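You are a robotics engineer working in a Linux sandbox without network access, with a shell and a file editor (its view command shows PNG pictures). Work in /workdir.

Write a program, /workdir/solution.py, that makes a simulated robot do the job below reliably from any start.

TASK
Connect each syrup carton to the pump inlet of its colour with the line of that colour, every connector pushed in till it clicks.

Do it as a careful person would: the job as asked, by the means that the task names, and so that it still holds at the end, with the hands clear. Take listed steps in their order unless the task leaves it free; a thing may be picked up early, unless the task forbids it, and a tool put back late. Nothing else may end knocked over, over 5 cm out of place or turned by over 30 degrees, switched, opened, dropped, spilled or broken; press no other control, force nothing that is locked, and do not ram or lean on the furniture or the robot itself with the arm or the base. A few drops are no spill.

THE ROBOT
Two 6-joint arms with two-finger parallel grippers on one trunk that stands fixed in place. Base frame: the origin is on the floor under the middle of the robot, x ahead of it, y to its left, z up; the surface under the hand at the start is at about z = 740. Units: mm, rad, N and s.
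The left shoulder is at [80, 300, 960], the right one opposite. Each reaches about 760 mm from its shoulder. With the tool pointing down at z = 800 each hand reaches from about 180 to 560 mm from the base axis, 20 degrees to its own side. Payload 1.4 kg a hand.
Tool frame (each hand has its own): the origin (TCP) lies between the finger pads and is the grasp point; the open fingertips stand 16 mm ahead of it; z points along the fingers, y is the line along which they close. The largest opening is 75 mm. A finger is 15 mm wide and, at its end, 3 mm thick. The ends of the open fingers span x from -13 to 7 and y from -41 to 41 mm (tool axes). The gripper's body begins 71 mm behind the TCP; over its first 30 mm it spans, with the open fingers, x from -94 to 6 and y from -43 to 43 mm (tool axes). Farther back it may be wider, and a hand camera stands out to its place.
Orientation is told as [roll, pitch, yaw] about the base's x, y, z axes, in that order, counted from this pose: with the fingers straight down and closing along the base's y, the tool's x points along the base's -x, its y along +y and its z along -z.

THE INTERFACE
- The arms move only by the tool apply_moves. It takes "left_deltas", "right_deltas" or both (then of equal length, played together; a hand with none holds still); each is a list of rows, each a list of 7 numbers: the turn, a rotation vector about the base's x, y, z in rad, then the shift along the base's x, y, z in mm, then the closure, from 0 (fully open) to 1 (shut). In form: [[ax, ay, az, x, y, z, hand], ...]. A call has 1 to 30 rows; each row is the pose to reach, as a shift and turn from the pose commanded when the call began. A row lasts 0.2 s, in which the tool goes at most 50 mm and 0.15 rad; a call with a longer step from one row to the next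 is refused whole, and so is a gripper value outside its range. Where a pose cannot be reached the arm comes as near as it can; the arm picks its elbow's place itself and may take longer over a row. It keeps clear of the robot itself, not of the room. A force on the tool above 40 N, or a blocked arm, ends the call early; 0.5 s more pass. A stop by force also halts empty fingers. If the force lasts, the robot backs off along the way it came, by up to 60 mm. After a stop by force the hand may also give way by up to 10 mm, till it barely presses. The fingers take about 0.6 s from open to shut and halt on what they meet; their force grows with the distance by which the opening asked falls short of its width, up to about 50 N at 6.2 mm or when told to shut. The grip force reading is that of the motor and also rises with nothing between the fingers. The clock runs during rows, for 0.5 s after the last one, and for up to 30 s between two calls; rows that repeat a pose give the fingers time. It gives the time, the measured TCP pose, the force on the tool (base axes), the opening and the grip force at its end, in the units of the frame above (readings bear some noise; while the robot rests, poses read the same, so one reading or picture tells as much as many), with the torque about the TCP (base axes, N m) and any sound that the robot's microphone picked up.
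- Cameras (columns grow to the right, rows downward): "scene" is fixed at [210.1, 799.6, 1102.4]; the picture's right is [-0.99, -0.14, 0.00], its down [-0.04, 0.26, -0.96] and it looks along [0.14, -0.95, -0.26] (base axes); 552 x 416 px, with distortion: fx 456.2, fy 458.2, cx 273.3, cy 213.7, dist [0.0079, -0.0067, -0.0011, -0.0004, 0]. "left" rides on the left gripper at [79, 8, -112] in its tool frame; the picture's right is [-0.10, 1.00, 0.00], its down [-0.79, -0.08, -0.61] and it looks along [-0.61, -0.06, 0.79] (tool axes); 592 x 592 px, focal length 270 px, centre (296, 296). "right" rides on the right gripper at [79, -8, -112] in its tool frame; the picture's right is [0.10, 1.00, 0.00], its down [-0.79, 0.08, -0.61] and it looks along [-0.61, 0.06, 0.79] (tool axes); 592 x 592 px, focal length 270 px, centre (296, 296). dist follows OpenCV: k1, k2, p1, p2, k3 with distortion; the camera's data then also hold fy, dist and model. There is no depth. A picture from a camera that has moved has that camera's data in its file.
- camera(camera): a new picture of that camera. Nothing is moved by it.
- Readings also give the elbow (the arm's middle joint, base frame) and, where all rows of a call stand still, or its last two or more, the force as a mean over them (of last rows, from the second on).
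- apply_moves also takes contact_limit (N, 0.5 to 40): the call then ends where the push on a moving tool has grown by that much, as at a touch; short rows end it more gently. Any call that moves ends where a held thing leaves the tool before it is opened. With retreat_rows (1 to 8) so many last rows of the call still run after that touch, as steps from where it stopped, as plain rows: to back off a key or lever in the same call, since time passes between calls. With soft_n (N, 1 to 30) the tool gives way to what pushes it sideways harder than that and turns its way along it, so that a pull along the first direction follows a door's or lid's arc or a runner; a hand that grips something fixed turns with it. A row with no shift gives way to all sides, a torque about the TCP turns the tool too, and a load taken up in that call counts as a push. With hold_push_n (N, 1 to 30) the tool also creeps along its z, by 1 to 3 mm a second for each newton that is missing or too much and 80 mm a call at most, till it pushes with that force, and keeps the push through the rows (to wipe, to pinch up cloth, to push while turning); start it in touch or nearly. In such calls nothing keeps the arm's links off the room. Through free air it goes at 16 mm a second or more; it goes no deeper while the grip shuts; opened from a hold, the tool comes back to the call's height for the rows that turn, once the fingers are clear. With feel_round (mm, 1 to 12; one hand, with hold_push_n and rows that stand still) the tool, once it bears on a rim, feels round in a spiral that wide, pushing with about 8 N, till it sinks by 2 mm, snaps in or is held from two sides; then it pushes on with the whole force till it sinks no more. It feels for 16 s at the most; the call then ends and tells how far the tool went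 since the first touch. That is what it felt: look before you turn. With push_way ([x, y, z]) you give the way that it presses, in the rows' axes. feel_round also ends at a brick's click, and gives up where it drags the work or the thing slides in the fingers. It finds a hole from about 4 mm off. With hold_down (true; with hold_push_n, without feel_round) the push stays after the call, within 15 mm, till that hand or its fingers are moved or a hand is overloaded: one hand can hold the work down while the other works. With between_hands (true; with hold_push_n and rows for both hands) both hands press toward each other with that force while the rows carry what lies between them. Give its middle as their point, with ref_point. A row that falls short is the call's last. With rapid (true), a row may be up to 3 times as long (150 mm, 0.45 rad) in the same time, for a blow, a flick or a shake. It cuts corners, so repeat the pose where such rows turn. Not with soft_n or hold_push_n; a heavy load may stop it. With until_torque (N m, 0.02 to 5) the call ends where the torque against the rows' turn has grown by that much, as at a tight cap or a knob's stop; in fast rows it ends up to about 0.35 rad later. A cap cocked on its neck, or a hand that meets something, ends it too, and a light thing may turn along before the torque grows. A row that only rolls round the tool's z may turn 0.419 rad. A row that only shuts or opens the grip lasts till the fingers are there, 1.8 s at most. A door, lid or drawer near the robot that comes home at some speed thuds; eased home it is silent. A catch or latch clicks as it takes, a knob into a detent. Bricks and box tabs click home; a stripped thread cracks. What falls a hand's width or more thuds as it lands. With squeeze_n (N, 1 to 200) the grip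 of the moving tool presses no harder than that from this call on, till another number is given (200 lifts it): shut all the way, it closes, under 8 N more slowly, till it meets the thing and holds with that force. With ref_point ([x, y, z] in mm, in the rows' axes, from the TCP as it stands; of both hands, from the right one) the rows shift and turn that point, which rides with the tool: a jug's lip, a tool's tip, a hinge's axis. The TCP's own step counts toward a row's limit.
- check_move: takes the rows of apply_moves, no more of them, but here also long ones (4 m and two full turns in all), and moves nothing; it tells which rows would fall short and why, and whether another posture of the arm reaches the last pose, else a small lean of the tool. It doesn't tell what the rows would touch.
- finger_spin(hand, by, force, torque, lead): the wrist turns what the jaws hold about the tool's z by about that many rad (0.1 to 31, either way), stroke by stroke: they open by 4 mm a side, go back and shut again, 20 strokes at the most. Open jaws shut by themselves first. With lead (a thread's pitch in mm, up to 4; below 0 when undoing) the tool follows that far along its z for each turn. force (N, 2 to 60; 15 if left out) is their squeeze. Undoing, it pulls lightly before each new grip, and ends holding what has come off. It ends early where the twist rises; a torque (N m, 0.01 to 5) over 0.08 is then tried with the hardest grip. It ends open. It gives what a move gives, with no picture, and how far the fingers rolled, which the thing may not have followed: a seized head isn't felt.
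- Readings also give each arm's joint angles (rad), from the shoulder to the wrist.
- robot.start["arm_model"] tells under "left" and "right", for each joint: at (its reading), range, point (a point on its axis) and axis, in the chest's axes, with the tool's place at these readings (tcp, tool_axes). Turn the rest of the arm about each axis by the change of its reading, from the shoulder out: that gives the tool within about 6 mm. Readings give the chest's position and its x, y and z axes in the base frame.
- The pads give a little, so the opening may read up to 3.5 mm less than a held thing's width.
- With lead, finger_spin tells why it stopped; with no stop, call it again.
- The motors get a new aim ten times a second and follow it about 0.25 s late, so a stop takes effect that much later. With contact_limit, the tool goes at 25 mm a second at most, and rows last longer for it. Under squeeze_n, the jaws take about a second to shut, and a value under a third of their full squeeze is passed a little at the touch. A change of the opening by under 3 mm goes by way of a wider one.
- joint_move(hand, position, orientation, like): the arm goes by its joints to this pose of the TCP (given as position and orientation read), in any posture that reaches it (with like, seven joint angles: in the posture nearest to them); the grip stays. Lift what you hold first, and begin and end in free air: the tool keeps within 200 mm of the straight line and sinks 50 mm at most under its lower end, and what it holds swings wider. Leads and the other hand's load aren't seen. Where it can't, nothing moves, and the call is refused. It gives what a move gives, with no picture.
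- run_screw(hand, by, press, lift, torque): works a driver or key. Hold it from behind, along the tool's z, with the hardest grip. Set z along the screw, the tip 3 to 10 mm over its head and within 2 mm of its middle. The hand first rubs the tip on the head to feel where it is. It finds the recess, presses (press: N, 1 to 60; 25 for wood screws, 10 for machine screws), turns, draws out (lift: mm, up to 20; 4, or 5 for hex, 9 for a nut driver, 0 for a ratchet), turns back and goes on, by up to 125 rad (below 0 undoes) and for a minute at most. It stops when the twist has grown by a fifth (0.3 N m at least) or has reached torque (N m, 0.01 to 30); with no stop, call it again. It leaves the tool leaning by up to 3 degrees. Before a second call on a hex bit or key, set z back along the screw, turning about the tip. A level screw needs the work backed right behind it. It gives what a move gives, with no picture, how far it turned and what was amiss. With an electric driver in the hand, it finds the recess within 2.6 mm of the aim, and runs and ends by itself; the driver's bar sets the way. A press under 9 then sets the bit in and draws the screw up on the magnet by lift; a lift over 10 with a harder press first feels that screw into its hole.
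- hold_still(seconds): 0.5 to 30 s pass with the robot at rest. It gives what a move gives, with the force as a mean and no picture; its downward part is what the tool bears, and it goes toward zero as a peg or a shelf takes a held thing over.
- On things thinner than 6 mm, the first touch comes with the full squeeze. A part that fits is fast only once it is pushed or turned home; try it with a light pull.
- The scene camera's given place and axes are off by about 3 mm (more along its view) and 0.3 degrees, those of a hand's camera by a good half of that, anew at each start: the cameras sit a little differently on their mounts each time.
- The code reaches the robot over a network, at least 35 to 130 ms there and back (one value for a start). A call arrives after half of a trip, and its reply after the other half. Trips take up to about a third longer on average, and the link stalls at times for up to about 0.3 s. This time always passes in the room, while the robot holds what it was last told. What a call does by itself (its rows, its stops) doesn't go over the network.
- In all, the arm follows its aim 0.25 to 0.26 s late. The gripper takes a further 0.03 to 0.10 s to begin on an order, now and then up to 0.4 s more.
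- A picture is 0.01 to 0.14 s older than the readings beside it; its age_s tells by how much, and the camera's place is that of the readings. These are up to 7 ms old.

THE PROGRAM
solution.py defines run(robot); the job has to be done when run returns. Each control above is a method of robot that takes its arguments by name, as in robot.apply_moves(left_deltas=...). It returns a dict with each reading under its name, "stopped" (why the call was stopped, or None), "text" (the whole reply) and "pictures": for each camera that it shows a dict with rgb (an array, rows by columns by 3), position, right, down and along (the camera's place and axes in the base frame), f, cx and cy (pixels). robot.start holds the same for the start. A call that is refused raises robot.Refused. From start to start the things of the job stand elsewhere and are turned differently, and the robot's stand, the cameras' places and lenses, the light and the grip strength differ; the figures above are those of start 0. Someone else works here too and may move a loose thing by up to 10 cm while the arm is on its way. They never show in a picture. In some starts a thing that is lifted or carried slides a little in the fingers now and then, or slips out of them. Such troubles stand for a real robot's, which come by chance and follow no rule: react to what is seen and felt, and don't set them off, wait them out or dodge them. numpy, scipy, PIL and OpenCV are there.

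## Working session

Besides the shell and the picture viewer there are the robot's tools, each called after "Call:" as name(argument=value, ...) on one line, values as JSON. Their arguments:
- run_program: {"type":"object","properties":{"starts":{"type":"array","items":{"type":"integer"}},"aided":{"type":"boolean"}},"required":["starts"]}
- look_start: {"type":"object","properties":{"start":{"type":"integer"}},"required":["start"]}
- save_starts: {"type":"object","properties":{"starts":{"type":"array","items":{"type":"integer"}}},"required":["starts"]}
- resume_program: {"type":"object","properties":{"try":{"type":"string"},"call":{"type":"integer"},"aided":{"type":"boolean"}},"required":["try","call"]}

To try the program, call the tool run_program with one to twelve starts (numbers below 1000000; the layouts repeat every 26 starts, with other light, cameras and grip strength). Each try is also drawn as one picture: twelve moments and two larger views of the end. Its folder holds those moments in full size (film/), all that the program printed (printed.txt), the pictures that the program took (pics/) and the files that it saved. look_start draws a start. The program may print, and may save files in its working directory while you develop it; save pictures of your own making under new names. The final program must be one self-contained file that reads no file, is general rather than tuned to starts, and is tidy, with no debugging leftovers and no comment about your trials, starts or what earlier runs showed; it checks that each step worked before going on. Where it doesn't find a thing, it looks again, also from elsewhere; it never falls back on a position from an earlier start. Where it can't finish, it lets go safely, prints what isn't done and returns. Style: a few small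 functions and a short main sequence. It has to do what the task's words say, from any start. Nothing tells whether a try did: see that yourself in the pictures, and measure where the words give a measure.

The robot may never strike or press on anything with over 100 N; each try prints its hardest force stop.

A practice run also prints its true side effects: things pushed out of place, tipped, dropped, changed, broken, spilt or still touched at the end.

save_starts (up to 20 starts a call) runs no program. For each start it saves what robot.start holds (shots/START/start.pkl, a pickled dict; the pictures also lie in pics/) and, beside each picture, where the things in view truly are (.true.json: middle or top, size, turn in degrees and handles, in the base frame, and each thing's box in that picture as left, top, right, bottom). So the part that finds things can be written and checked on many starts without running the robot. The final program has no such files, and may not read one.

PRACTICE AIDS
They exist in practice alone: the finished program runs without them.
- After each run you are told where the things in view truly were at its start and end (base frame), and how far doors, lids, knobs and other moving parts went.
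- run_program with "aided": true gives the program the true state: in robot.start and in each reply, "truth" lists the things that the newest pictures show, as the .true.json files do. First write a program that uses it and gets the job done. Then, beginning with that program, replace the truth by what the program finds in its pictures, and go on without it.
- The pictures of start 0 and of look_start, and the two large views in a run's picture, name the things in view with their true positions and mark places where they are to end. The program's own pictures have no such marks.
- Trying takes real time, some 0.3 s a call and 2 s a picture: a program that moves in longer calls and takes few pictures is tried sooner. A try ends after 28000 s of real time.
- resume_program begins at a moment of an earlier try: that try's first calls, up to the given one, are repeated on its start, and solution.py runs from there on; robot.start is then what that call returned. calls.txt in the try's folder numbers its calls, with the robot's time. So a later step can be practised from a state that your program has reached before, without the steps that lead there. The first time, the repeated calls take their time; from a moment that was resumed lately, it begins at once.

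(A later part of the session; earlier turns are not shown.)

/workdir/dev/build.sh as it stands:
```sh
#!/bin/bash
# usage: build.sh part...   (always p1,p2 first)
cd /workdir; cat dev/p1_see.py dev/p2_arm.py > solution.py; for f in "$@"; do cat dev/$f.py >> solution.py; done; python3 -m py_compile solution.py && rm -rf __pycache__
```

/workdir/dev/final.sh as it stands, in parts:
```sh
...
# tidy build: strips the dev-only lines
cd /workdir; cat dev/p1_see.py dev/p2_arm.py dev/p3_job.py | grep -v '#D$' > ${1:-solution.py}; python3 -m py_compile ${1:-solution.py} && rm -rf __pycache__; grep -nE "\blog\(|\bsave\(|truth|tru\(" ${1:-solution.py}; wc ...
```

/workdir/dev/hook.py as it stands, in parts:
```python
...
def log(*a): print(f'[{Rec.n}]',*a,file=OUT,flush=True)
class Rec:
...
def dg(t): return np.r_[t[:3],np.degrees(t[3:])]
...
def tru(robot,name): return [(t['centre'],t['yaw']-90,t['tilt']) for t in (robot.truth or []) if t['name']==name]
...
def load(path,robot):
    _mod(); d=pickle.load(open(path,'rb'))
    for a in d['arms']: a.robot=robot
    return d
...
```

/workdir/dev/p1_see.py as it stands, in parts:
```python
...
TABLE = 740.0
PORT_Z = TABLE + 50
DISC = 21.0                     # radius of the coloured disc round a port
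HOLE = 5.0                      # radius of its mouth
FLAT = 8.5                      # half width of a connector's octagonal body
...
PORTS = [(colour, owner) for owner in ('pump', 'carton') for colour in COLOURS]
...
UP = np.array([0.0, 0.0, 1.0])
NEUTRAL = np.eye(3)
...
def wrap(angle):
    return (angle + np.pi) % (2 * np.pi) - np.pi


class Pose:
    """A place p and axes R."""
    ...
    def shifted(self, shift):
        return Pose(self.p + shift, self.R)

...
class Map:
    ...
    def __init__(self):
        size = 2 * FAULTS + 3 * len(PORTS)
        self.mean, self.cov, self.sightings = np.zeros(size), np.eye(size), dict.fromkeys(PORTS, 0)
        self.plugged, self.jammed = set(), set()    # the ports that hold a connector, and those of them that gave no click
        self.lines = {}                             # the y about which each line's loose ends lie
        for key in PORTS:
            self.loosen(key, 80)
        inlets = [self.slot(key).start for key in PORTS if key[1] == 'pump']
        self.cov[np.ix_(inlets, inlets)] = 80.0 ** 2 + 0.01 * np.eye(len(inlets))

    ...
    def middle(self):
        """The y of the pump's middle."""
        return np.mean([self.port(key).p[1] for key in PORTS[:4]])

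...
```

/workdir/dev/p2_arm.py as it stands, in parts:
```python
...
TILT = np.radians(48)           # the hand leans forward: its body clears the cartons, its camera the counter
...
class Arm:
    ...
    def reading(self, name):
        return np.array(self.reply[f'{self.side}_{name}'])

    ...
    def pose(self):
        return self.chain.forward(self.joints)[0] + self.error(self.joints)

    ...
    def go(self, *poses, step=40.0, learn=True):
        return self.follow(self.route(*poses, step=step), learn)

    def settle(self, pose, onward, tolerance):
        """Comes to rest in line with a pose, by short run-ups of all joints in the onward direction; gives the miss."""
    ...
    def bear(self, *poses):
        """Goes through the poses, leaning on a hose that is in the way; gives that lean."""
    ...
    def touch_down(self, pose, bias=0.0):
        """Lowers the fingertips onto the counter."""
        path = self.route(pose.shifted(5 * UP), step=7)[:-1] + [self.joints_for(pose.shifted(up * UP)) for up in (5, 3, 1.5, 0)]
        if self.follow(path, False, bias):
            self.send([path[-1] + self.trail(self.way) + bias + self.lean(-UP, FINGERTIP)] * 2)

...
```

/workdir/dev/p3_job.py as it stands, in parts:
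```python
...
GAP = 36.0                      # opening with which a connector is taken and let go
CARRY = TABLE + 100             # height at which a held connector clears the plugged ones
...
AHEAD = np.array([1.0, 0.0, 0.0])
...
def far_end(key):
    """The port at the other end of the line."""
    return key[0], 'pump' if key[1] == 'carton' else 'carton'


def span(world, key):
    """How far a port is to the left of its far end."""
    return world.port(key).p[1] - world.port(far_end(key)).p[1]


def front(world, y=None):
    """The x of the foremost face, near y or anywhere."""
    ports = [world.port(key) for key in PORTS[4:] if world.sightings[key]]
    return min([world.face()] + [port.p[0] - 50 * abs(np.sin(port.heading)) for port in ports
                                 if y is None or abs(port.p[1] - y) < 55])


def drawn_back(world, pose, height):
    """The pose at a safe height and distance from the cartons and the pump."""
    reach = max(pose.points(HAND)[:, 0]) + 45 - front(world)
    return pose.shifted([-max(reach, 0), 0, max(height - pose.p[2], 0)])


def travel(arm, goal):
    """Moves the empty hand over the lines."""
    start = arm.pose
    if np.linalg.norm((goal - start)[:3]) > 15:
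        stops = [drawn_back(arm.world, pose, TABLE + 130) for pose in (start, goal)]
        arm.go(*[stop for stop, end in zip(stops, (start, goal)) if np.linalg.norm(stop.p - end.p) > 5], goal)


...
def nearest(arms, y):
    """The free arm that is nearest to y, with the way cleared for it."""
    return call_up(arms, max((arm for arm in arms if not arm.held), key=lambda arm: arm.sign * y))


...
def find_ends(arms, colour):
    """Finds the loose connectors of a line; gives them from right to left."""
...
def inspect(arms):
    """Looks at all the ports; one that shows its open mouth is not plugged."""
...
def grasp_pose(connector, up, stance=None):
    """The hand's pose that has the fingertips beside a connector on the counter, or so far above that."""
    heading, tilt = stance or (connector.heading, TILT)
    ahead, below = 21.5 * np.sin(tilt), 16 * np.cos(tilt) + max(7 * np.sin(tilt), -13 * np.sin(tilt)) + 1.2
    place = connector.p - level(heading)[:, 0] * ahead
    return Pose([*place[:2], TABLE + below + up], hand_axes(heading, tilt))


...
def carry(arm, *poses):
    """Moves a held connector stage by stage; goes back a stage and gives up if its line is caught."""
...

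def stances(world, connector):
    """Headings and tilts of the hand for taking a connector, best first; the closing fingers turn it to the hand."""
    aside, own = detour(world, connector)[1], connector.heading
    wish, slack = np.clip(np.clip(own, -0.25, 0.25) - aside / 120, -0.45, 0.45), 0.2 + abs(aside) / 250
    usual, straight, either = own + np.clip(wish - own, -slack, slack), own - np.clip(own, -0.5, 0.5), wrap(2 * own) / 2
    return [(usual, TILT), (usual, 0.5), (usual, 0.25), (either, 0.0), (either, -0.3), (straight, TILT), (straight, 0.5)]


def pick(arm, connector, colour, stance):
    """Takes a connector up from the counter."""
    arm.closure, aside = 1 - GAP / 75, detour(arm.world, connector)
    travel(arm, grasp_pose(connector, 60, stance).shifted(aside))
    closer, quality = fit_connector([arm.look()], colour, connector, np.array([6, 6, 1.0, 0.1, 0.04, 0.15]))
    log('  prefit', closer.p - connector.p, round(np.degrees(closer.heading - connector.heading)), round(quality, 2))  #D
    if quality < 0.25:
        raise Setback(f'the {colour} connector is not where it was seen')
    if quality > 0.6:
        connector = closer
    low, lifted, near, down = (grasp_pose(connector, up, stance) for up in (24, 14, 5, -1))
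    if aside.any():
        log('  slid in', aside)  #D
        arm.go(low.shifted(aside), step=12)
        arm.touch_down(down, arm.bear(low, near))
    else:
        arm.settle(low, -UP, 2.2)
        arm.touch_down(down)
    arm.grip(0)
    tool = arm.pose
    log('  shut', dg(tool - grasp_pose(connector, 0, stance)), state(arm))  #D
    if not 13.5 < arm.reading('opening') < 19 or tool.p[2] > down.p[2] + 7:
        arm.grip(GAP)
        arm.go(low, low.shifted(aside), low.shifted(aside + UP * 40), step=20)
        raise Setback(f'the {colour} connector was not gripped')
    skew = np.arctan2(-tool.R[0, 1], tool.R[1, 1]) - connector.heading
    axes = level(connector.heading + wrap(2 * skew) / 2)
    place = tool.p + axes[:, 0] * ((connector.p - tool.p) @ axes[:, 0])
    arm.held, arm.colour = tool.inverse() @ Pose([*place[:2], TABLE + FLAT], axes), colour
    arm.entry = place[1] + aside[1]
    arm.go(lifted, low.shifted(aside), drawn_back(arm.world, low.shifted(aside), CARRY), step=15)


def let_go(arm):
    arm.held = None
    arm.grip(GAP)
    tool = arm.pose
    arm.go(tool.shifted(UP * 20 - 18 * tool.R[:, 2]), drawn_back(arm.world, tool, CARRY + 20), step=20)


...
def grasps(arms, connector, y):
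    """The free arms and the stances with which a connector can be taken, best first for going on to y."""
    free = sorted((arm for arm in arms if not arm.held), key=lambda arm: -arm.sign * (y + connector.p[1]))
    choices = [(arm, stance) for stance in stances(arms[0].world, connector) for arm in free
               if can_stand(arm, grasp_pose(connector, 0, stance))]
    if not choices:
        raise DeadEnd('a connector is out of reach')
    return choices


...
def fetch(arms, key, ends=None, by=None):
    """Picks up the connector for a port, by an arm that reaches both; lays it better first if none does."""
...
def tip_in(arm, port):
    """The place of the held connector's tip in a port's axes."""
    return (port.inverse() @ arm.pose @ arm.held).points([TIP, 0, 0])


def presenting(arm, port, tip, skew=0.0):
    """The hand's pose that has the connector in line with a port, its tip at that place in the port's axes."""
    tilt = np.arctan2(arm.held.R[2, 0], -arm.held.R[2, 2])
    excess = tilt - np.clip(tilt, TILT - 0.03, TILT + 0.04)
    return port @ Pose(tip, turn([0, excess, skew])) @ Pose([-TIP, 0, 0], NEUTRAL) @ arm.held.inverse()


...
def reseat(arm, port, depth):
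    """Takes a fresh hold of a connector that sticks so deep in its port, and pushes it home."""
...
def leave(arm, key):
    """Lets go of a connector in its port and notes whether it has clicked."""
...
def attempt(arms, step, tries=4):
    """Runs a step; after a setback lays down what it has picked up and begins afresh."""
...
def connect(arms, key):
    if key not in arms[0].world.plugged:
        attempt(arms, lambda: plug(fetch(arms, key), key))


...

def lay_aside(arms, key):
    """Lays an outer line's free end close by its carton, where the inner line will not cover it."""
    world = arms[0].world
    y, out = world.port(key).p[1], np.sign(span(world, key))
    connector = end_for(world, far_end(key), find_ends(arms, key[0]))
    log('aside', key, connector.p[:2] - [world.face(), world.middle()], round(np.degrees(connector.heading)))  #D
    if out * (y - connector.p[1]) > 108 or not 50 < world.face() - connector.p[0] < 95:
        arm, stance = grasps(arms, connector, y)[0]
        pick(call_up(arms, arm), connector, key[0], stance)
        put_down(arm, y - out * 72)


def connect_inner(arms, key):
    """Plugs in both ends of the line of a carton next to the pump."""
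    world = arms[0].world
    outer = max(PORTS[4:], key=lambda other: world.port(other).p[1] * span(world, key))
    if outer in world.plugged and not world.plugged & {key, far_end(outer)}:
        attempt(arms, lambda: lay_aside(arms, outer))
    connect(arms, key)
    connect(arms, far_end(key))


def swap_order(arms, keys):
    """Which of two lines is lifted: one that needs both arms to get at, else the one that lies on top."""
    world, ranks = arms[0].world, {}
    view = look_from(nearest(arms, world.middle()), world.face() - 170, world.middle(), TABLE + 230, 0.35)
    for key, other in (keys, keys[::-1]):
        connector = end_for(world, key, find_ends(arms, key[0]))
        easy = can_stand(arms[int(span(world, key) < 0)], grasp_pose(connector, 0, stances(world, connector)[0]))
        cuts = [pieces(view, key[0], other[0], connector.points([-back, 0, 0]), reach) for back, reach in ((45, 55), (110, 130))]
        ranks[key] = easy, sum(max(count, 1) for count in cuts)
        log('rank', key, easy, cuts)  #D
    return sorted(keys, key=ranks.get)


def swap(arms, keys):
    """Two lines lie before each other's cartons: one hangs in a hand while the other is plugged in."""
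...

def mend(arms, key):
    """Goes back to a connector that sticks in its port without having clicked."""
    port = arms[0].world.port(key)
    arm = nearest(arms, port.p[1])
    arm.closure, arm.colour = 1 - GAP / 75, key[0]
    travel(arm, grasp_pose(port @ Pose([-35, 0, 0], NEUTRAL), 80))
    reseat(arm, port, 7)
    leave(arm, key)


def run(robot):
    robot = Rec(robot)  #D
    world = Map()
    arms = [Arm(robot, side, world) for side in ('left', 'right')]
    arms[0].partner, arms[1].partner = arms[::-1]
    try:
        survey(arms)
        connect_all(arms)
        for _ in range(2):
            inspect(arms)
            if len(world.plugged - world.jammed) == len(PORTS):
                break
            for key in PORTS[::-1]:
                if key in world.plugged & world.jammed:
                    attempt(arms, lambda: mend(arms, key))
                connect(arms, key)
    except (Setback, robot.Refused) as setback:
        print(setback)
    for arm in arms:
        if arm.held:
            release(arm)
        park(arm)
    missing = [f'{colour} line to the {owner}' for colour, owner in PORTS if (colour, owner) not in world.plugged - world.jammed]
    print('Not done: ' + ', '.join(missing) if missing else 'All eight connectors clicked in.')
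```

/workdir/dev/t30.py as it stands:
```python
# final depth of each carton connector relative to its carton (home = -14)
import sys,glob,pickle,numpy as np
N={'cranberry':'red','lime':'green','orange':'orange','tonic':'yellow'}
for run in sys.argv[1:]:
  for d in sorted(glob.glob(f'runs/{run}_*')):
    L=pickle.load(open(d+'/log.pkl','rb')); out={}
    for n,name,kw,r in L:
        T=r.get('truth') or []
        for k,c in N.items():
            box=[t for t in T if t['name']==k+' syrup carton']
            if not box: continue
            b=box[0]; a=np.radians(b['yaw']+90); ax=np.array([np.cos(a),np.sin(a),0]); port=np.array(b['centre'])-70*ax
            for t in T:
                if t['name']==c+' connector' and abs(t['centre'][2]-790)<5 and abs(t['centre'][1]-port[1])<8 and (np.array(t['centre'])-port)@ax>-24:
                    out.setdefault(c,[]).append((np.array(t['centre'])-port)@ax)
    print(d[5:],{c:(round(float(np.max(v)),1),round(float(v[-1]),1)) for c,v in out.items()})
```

```bash
cd /workdir; python3 - <<'E'
import pickle
L=pickle.load(open('runs/022_start51/log.pkl','rb'))
last=None;on=False
for n,name,kw,r in L:
    t=[(x['centre'],x['yaw']-90,x['tilt']) for x in r.get('truth') or [] if x['name']=='orange connector' and x['centre'][1]<-200 and x['centre'][2]>780 and x['centre'][0]>505]
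    if t and t!=last and n>290: print(n,name,t, [l for l in r['text'].split('\n') if 'heard' in l], r['right_contact_force']); last=t
E
grep -E "fetch|shut|slid|SETB|PLUGGED" runs/022_start51/dev.txt | tail -22 | cut -c1-120
```

```text
291 apply_moves [([524.0, -203.0, 1122.0], 0.0, 88)] [] [-8.2, -4.2, -8.8]
301 apply_moves [([507.0, -252.0, 791.0], 0.0, 90)] [] [-7.0, 1.5, 1.0]
302 apply_moves [([508.0, -253.0, 790.0], 0.0, 90)] [] [-8.5, 0.0, 3.0]
303 apply_moves [([512.0, -253.0, 790.0], 0.0, 90)] [] [-5.0, 0.9, -3.7]
304 apply_moves [([514.0, -253.0, 790.0], 0.0, 90)] [] [-4.6, 0.7, -5.9]
305 apply_moves [([517.0, -253.0, 790.0], 0.0, 90)] ['heard: snap'] [2.5, 0.9, -4.2]
391 apply_moves [([517.0, -252.0, 790.0], -3.0, 91)] [] [1.8, -3.5, 3.2]
393 apply_moves [([517.0, -252.0, 789.0], -4.0, 92)] [] [0.5, 0.2, 5.5]
396 apply_moves [([516.0, -252.0, 786.0], -2.0, 101)] [] [-8.3, -3.5, 16.4]
398 apply_moves [([515.0, -253.0, 789.0], -1.0, 93)] [] [-3.7, -2.9, 9.8]
399 apply_moves [([515.0, -251.0, 789.0], -6.0, 93)] [] [-0.7, -4.1, 6.9]
400 apply_moves [([515.0, -252.0, 790.0], -2.0, 91)] [] [-0.6, 1.4, -3.5]
405 apply_moves [([515.0, -251.0, 789.0], -4.0, 92)] [] [2.9, -4.3, 0.0]
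406 apply_moves [([515.0, -251.0, 789.0], -5.0, 93)] [] [-0.6, -1.2, 5.5]
407 apply_moves [([515.0, -251.0, 789.0], -5.0, 92)] [] [-0.1, -1.5, 4.1]
410 apply_moves [([515.0, -251.0, 786.0], -5.0, 100)] [] [-9.6, -5.6, 15.3]
411 apply_moves [([515.0, -251.0, 786.0], -4.0, 101)] [] [-10.4, -5.4, 15.0]
412 apply_moves [([515.0, -253.0, 789.0], -1.0, 93)] [] [-4.9, -2.1, 8.1]
413 apply_moves [([514.0, -250.0, 789.0], -7.0, 93)] [] [-2.8, -4.8, 7.1]
414 apply_moves [([514.0, -251.0, 790.0], -3.0, 90)] [] [-1.5, 1.8, -3.0]
425 apply_moves [([514.0, -251.0, 789.0], -4.0, 92)] [] [3.1, -3.8, 0.9]
426 apply_moves [([514.0, -250.0, 789.0], -5.0, 92)] [] [-0.2, -0.8, 5.1]
427 apply_moves [([514.0, -250.0, 789.0], -5.0, 93)] [] [-0.7, -2.0, 6.1]
428 apply_moves [([514.0, -250.0, 789.0], -6.0, 93)] [] [0.3, -1.5, 5.6]
430 apply_moves [([515.0, -250.0, 784.0], -2.0, 105)] [] [-13.3, -6.8, 20.2]
432 apply_moves [([513.0, -251.0, 787.0], -2.0, 97)] [] [-3.4, -2.3, 5.4]
433 apply_moves [([513.0, -247.0, 787.0], -9.0, 96)] [] [-2.8, -5.9, 7.6]
434 apply_moves [([512.0, -250.0, 789.0], -3.0, 91)] [] [-1.0, 1.9, -3.1]
453 apply_moves [([512.0, -250.0, 789.0], -3.0, 92)] [] [1.1, -0.8, 3.7]
[340]   shut [-0.5  0.4 -0.9  0.1  0.1  0.6] t=419 p=[424.4 -13.2 756.2] F=[-0.7  1.5  5.1] op=15.3
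[355] PLUGGED ('green', 'pump') True 444.0 [([518.0, 115.0, 790.0], 0.0, 91), ([518.0, 14.0, 790.0], 0.0, 90)]
[359] fetch ('red', 'pump') left 0.84 True [-128.   106.6  748.1] -63
[362]   slid in [ 0.  33.9  0. ] [ 4.7 -0.6  2.9 -0.3 -1.1  0.3]
[366]   shut [-0.3  0.3 -1.7  0.   0.1  0.1] t=458 p=[403.9  49.  755.4] F=[-3.2  2.8  5.5] op=15.3
[385] PLUGGED ('red', 'pump') True 489.5 [([519.0, 225.0, 790.0], 2.0, 90), ([518.0, -42.0, 790.0], -1.0, 90)]
[388] fetch ('yellow', 'pump') right 0.84 True [ -42.5 -199.   748.2] 12
[391]   slid in [  0.  -42.2   0. ] [ 2.6 -5.4  4.8 -0.3 -0.9 -1.1]
[398]   shut [ 9.3  4.2 11.3  1.6 -3.3  1.2] t=510 p=[ 489.9 -268.2  768.4] F=[-3.7 -2.9  9.8] op=0.0
[400] SETBACK the yellow connector was not gripped
[402] fetch ('yellow', 'pump') right 0.84 True [ -40.  -196.5  748. ] 14
[405]   slid in [  0.  -44.8   0. ] [-1.1 -4.4  0.3 -0.   0.4 -0.9]
[412]   shut [ 9.1  5.8 11.4  1.8 -3.6  1.6] t=531 p=[ 491.5 -266.   768.5] F=[-4.9 -2.1  8.1] op=0.0
[414] SETBACK the yellow connector was not gripped
[422] fetch ('yellow', 'pump') right 0.84 True [ -38.4 -192.1  748.2] 17
[425]   slid in [  0.  -49.2   0. ] [ 2.7 -8.3  3.3 -0.6 -0.7 -1.5]
[432]   shut [ 4.9  7.6  6.4  1.7 -2.2  2. ] t=557 p=[ 488.7 -259.9  763.5] F=[-3.4 -2.3  5.4] op=0.0
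[434] SETBACK the yellow connector was not gripped
[436] fetch ('yellow', 'pump') right 0.84 True [ -29.1 -230.5  748.2] -3
[439]   slid in [  0.  -10.8   0. ] [ 0.5  3.1  0.9 -0.1 -0.2  0.3]
[446]   shut [-2.6 -1.4 -3.6 -0.2  0.4  0.1] t=577 p=[ 490.5 -304.2  753.5] F=[-0.4  1.8  4.1] op=15.3
[464] PLUGGED ('yellow', 'pump') True 605.8 [([519.0, -375.0, 790.0], -2.0, 90), ([518.0, -99.0, 790.0], 1.0, 90)]
```

```bash
cd /workdir && python3 - <<'E'
import glob,pickle,numpy as np
res={}
for d in sorted(glob.glob('runs/02[245]_*')):
    L=pickle.load(open(d+'/log.pkl','rb')); box={}
    n1=int([l for l in open(d+'/dev.txt') if 'saved s1' in l][0][1:].split(']')[0])
    for n,name,kw,r in L[:n1+25]:
        for t in r.get('truth') or []:
            if 'carton' in t['name']:
                a=np.radians(t['yaw']+90); box[t['name'].split()[0]]=(t['centre'][0]-70*np.cos(a),t['centre'][1]-70*np.sin(a),t['yaw']+90)
    g=lambda a,b:(round(abs(box[a][1]-box[b][1])-100),round(box[a][0]-box[b][0]),box[a][2],box[b][2])
    res.setdefault(int(d.split('start')[1])%26,[]).append((g('cranberry','lime'),g('tonic','orange')))
for k in sorted(res): print(k,res[k][-1])
E
```

```text
1 ((38, -1, 0.0, 1.0), (12, 1, 0.0, 0.0))
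2 ((13, -1, 0.0, 0.0), (12, -1, 0.0, 0.0))
6 ((20, 2, 0.0, 2.0), (15, 1, 0.0, -1.0))
7 ((12, 1, 0.0, 0.0), (12, 1, 0.0, 0.0))
8 ((25, -1, 0.0, 0.0), (12, 1, 0.0, 0.0))
9 ((23, -1, 0.0, 0.0), (22, 0, 0.0, 0.0))
10 ((28, -1, 0.0, 0.0), (20, 2, 0.0, -2.0))
12 ((21, 0, 0.0, -1.0), (12, 1, 0.0, 0.0))
15 ((28, -1, 0.0, -1.0), (12, 1, 0.0, 0.0))
19 ((33, 1, 0.0, 2.0), (28, 0, 0.0, 0.0))
20 ((24, 1, 0.0, 1.0), (16, 1, 0.0, -1.0))
25 ((12, 1, 0.0, 0.0), (23, 1, 0.0, 0.0))
```

```bash
cd /workdir && python3 - <<'E'
p=open('dev/p1_see.py').read()
a="DISC = 21.0 "
p=p.replace(a,"CARTON = 100.0                  # width of a carton\n"+a,1)
a="""        self.lines = {}                             # the y"""
assert a in p
p=p.replace(a,"""        self.knocked = set()                        # those whose connector a finger has leant on
"""+a)
open('dev/p1_see.py','w').write(p)

p=open('dev/p3_job.py').read()
def rep(a,b):
    global p
    assert p.count(a)==1,(a,p.count(a)); p=p.replace(a,b)
a=p.index("def stances"); b=p.index("def pick")
p=p[:a]+'''def stances(connector):
    """Headings and tilts of the hand for taking a connector, best first; the closing fingers turn it to the hand."""
    own = connector.heading
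    usual = own - np.clip(own - np.clip(own, -0.25, 0.25), -0.2, 0.2)
    straight, either = own - np.clip(own, -0.5, 0.5), wrap(2 * own) / 2
    return [(usual, TILT), (usual, 0.5), (usual, 0.25), (either, 0.0), (either, -0.3), (straight, TILT), (straight, 0.5)]


'''+p[b:]
rep("""stances(arms[0].world, connector) for arm in free
               if""","stances(connector) for arm in free if")
rep("stances(world, connector)[0]","stances(connector)[0]")
rep("""    low, lifted, near, down = (grasp_pose(connector, up, stance) for up in (24, 14, 5, -1))
""","""    low, near, down = (grasp_pose(connector, up, stance) for up in (24, 5, -1))
""")
rep("""        arm.touch_down(down, arm.bear(low, near))
""","""        arm.touch_down(down, arm.bear(low, near))
        log('  under', dg(arm.pose - down), arm.reading('contact_force'))  #D
        if arm.pose.p[2] > down.p[2] + 6 or np.linalg.norm(arm.reading('contact_force')) > 13:
            arm.world.knocked.add(min(arm.world.plugged, key=lambda key: abs(arm.world.port(key).p[1] - down.p[1])))
""")
rep("arm.go(lifted, low.shifted(aside), drawn_back(arm.world, low.shifted(aside), CARRY), step=15)",
    "low = low.shifted(-12 * AHEAD * (connector.p[0] > front(arm.world) - 45))\n    arm.go(low.shifted(-10 * UP), low.shifted(aside), drawn_back(arm.world, low.shifted(aside), CARRY), step=15)")
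a=p.index("def lay_aside"); b=p.index("def connect_inner")
p=p[:a]+'''def lay_aside(arms, key, inner):
    """Hooks an outer line's free tip behind the inner carton's corner, or it would spring in under the inner line."""
    world = arms[0].world
    out = np.sign(span(world, key))
    corner = world.port(inner) @ Pose([0, out * CARTON / 2, TABLE + FLAT - PORT_Z], NEUTRAL)
    for _ in range(2):
        ends = find_ends(arms, key[0])
        x, y, _ = ends[0].p - corner.p
        log('aside', key, round(x), round(out * y), round(np.degrees(ends[0].heading)))  #D
        if x > -95 and out * y > -12:
            return
        arm = fetch(arms, far_end(key), ends, arms[int(out < 0)])
        above, before, *hooked = (presenting(arm, corner, [x, out * y, z])
                                  for x, y, z in ((-40, 12, 60), (-10, 11, 5), (5, 11, 5), (6, 1, 4), (6, 1, -1)))
        carry(arm, above)
        arm.settle(before, AHEAD, 2)
        arm.go(*hooked[:-1], step=3, learn=False)
        arm.touch_down(hooked[-1])
        log('  hooked', tip_in(arm, corner), tru(arm.robot, key[0] + ' connector'))  #D
        world.lines[key[0]] = corner.p[1]
        let_go(arm)
        log('  left', tru(arm.robot, key[0] + ' connector'))  #D


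'''+p[b:]
rep("lay_aside(arms, outer))","lay_aside(arms, outer, key))")
a=p.index("def mend"); b=p.index("def run")
p=p[:a]+'''def mend(arms, key):
    """Goes back to a connector that sticks in its port without having clicked, or that may have worked loose."""
    world = arms[0].world
    port, jammed = world.port(key), key in world.jammed
    arm = nearest(arms, port.p[1])
    arm.closure, arm.colour = 1 - GAP / 75, key[0]
    travel(arm, grasp_pose(port @ Pose([-35, 0, 0], NEUTRAL), 80))
    reseat(arm, port, 7 if jammed else 10)
    arm.clicked |= not jammed
    world.knocked.discard(key)
    leave(arm, key)


'''+p[b:]
rep("if len(world.plugged - world.jammed) == len(PORTS):","if len(world.plugged - world.jammed - world.knocked) == len(PORTS):")
rep("if key in world.plugged & world.jammed:","if key in world.plugged & (world.jammed | world.knocked):")
open('dev/p3_job.py','w').write(p)
E
cat > dev/e32.py <<'E'

def run(robot):
    robot=Rec(robot)
    import glob
    t=robot.start['t']
    for path in glob.glob('/workdir/runs/025_start*/s1.pkl'):
        d=load(path,robot)
        if abs(d['arms'][0].reply['t']-t)<3 and np.abs(np.array(d['arms'][0].reply['left_position'])-robot.start['left_position']).max()<2: break
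    arms=d['arms']; world=arms[0].world; log(path); world.knocked=set()
    cartons = sorted(PORTS[4:], key=lambda key: world.port(key).p[1])
    outer, inner = cartons[::-3], cartons[1:3] if world.middle() < 0 else cartons[2:0:-1]
    attempt(arms, lambda: swap(arms, inner))
    for key in inner:
        connect_inner(arms, key)
    for key in outer:
        connect(arms, far_end(key))
    inspect(arms); print(len(world.plugged), world.knocked)
    for key in (inner[0],far_end(inner[1])): mend(arms,key)
E
dev/build.sh hook p3_job e32 tail; grep "saved s1" runs/025_start*/dev.txt | tr '\n' ' '
```

```text
runs/025_start103/dev.txt:[82] saved s1 runs/025_start79/dev.txt:[112] saved s1 runs/025_start80/dev.txt:[84] saved s1 runs/025_start84/dev.txt:[110] saved s1 runs/025_start85/dev.txt:[73] saved s1 runs/025_start86/dev.txt:[78] saved s1 runs/025_start87/dev.txt:[115] saved s1 runs/025_start88/dev.txt:[99] saved s1 runs/025_start90/dev.txt:[91] saved s1 runs/025_start93/dev.txt:[86] saved s1 runs/025_start97/dev.txt:[106] saved s1 runs/025_start98/dev.txt:[86] saved s1 
```

Call:
resume_program(try="025_start103", call=82, aided=true)

```text
start 103: the program ran to its end; ended at 627 s after 327 calls; force stops 0; side effects: none; picture: runs/027_start103/film.png
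truly, at the start (base frame, mm): red syrup line middle [304.0, 210.0, 745.0]; red connector middle [419.0, 201.0, 748.0], turned 64.0 degrees; red connector middle [378.0, 125.0, 749.0], turned 64.0 degrees; green syrup line middle [301.0, -155.0, 746.0]; green connector middle [389.0, -74.0, 748.0], turned 114.0 degrees; green connector middle [409.0, -157.0, 748.0], turned 113.0 degrees; orange syrup line middle [365.0, 86.0, 744.0]; orange connector middle [443.0, 3.0, 748.0], turned 64.0 degrees; orange connector middle [479.0, 79.0, 748.0], turned 65.0 degrees; yellow syrup line middle [355.0, -260.0, 746.0]; yellow connector middle [440.0, -341.0, 748.0], turned 63.0 degrees; yellow connector middle [456.0, -276.0, 749.0], turned 58.0 degrees; napkin caddy middle [467.0, 432.0, 758.0], turned -90.0 degrees; cranberry syrup carton middle [602.0, 225.0, 820.0], turned -90.0 degrees; orange syrup carton middle [602.0, -253.0, 820.0], turned -90.0 degrees; lime syrup carton middle [602.0, 113.0, 820.0], turned -90.0 degrees
truly, at the end (base frame, mm): red syrup line middle [432.0, 92.0, 780.0]; red connector middle [519.0, 224.0, 790.0], turned 93.0 degrees; red connector middle [518.0, -41.0, 790.0], turned 89.0 degrees; green syrup line middle [414.0, 64.0, 770.0]; green connector middle [518.0, 114.0, 790.0], turned 90.0 degrees; green connector middle [518.0, 14.0, 790.0], turned 90.0 degrees; orange syrup line middle [415.0, -204.0, 770.0]; orange connector middle [519.0, -253.0, 790.0], turned 91.0 degrees; orange connector middle [518.0, -154.0, 790.0], turned 90.0 degrees; yellow syrup line middle [434.0, -236.0, 780.0]; yellow connector middle [519.0, -375.0, 790.0], turned 87.0 degrees; yellow connector middle [518.0, -98.0, 790.0], turned 92.0 degrees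; lime syrup carton middle [602.0, 114.0, 820.0], turned -90.0 degrees; cranberry syrup carton middle [603.0, 225.0, 820.0], turned -90.0 degrees; valve sleeve middle [322.0, -572.0, 760.0], turned 90.0 degrees; orange syrup carton middle [603.0, -253.0, 820.0], turned -90.0 degrees
the green connector was not gripped
8 set()
```

```bash
cd /workdir; grep -E "aside|hooked|left \[|fetch|shut|slid|under|SETB|RESEAT|MISS|PLUGGED|EARLY" runs/027_start103/dev.txt | cut -c1-160
```

```text
[15] fetch ('green', 'carton') right [27. 48.] False [-185.  -127.4  747.8] 39
[22]   shut [ 3.7  0.7 -0.4 -0.  -0.5  0. ] t=148 p=[ 344.8 -203.6  756.7] F=[-2.   0.3  5.7] op=15.6
[32] fetch ('green', 'carton') left [11. 48.] True [-87.  -67.2 748.2] 11
[42]   shut [ 4.4 -3.4 10.  -1.2 -1.   0.4] t=180 p=[ 441.7 -141.9  767.1] F=[-2.5  4.1  5. ] op=15.1
[44] SETBACK the green connector was not gripped
[59] fetch ('orange', 'carton') right [-14.  48.] True [-91.5  73.5 748.3] -25
[67]   shut [ 2.2  1.2  2.   0.1 -0.8 -0.2] t=216 p=[432.7   9.1 759.1] F=[-1.7 -0.3  5.1] op=15.6
[71] aside ('red', 'carton') -107 -97 -48
[71] fetch ('red', 'pump') left [-37.  48.] True [-108.   137.1  748.1] -48
[80]   shut [-2.   0.2 -1.4  0.2 -0.  -0.8] t=240 p=[416.7  76.6 755.7] F=[-2.6 -1.6  4.6] op=15.4
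[89]   hooked [6.8 3.8 0.2] [([519.0, 226.0, 790.0], -1.0, 90), ([513.0, 167.0, 749.0], 1.0, 91)]
[91]   left [([519.0, 226.0, 790.0], -1.0, 90), ([513.0, 166.0, 749.0], 4.0, 89)]
[93] aside ('red', 'carton') -20 3 3
[95] fetch ('green', 'carton') left [ 7. 48.] True [-86.1 -73.3 748.2] 7
[102]   shut [ 1.3  0.1 -0.7  0.2 -1.4  0.3] t=272 p=[ 439.3 -145.1  756.4] F=[-0.6  0.   4.8] op=15.6
[118] PLUGGED ('green', 'carton') True 298.6 [([518.0, 115.0, 790.0], -1.0, 90), ([445.0, -26.0, 748.0], -34.0, 90)]
[120] fetch ('green', 'pump') left [-23.  48.] True [-88.8  44.6 748. ] -34
[126]   shut [-0.8  1.8 -1.1  0.2  0.1  0.2] t=308 p=[432.9 -16.2 756. ] F=[ 1.  -0.2  4.8] op=15.4
[140] PLUGGED ('green', 'pump') True 331.2 [([518.0, 115.0, 790.0], 0.0, 90), ([518.0, 14.0, 790.0], 0.0, 90)]
[150] aside ('yellow', 'carton') -48 -65 24
[150] fetch ('yellow', 'pump') right [14. 48.] True [ -48.5 -168.4  748.2] 24
[157]   shut [ 0.   1.1  0.3  0.4 -0.  -0.2] t=361 p=[ 476.9 -239.4  757.4] F=[-4.2 -1.8  7. ] op=15.5
[163]   hooked [ 6.8 -1.6 -0.8] [([519.0, -376.0, 789.0], -2.0, 91), ([512.0, -306.0, 749.0], -1.0, 91)]
[165]   left [([519.0, -376.0, 789.0], -2.0, 91), ([512.0, -306.0, 748.0], -2.0, 90)]
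[167] aside ('yellow', 'carton') -20 3 0
[169] fetch ('orange', 'carton') right [ 6. 48.] True [-83.2 -82.  748.4] 6
[176]   shut [ 0.8  0.2 -0.7 -0.  -0.2 -0.2] t=388 p=[ 440.1 -152.9  756.4] F=[-2.7 -3.   5.7] op=15.5
[193] PLUGGED ('orange', 'carton') True 415.4 [([520.0, -253.0, 790.0], 0.0, 91), ([402.0, -85.0, 748.0], 56.0, 90)]
[195] fetch ('orange', 'pump') right [45. 48.] True [-131.1  -16.   748.4] 56
[202]   shut [-3.2  2.2 -0.3  0.4  0.4  0.2] t=428 p=[393.1 -95.4 756.8] F=[-3.7 -3.6  6. ] op=15.6
[218] PLUGGED ('orange', 'pump') True 452.8 [([519.0, -253.0, 790.0], 0.0, 91), ([518.0, -154.0, 790.0], 0.0, 91)]
[221] fetch ('red', 'pump') left [ 4. 48.] True [-19.7 238.  748.1] 4
[228]   shut [-1.3  0.1 -1.4  0.1  0.1  0.1] t=467 p=[501.6 168.9 755.7] F=[-0.5  0.4  4.1] op=15.4
[247] MISS ('red', 'pump') [([519.0, 224.0, 790.0], 2.0, 90), ([506.0, -44.0, 793.0], -1.0, 90)]
[265] PLUGGED ('red', 'pump') True 524.0 [([519.0, 224.0, 790.0], 3.0, 90), ([518.0, -41.0, 790.0], -1.0, 90)]
[268] fetch ('yellow', 'pump') right [ 0. 48.] True [ -18.5 -236.5  748.2] 0
[275]   shut [ 0.3  2.4  0.1  0.1 -0.3 -0.3] t=539 p=[ 507.1 -304.6  757.2] F=[-2.8 -1.4  6.3] op=15.6
[294] PLUGGED ('yellow', 'pump') True 568.0 [([519.0, -375.0, 790.0], -3.0, 91), ([518.0, -98.0, 790.0], 1.0, 90)]
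[307] RESEAT 10 [-0.3  0.4  0.3  0.1  0.1  0.4] t=588 p=[ 507.5 -252.8  797.9] F=[-7.3  0.7  3.4] op=15.7
[314] PLUGGED ('orange', 'carton') True 601.9 [([519.0, -253.0, 790.0], 1.0, 91), ([518.0, -154.0, 790.0], 0.0, 91)]
[320] RESEAT 10 [-1.3  2.3  0.9  0.5  0.   0.1] t=613 p=[503.1  17.2 798.5] F=[-7.1  5.1  2.1] op=15.4
[327] PLUGGED ('green', 'pump') True 627.4 [([518.0, 114.0, 790.0], 0.0, 91), ([518.0, 14.0, 790.0], 0.0, 91)]
```

```bash
cd /workdir && dev/build.sh hook p3_job tail && echo built; cp dev/p1_see.py dev/p1_028.py; cp dev/p2_arm.py dev/p2_028.py; cp dev/p3_job.py dev/p3_028.py
```

```text
built
```

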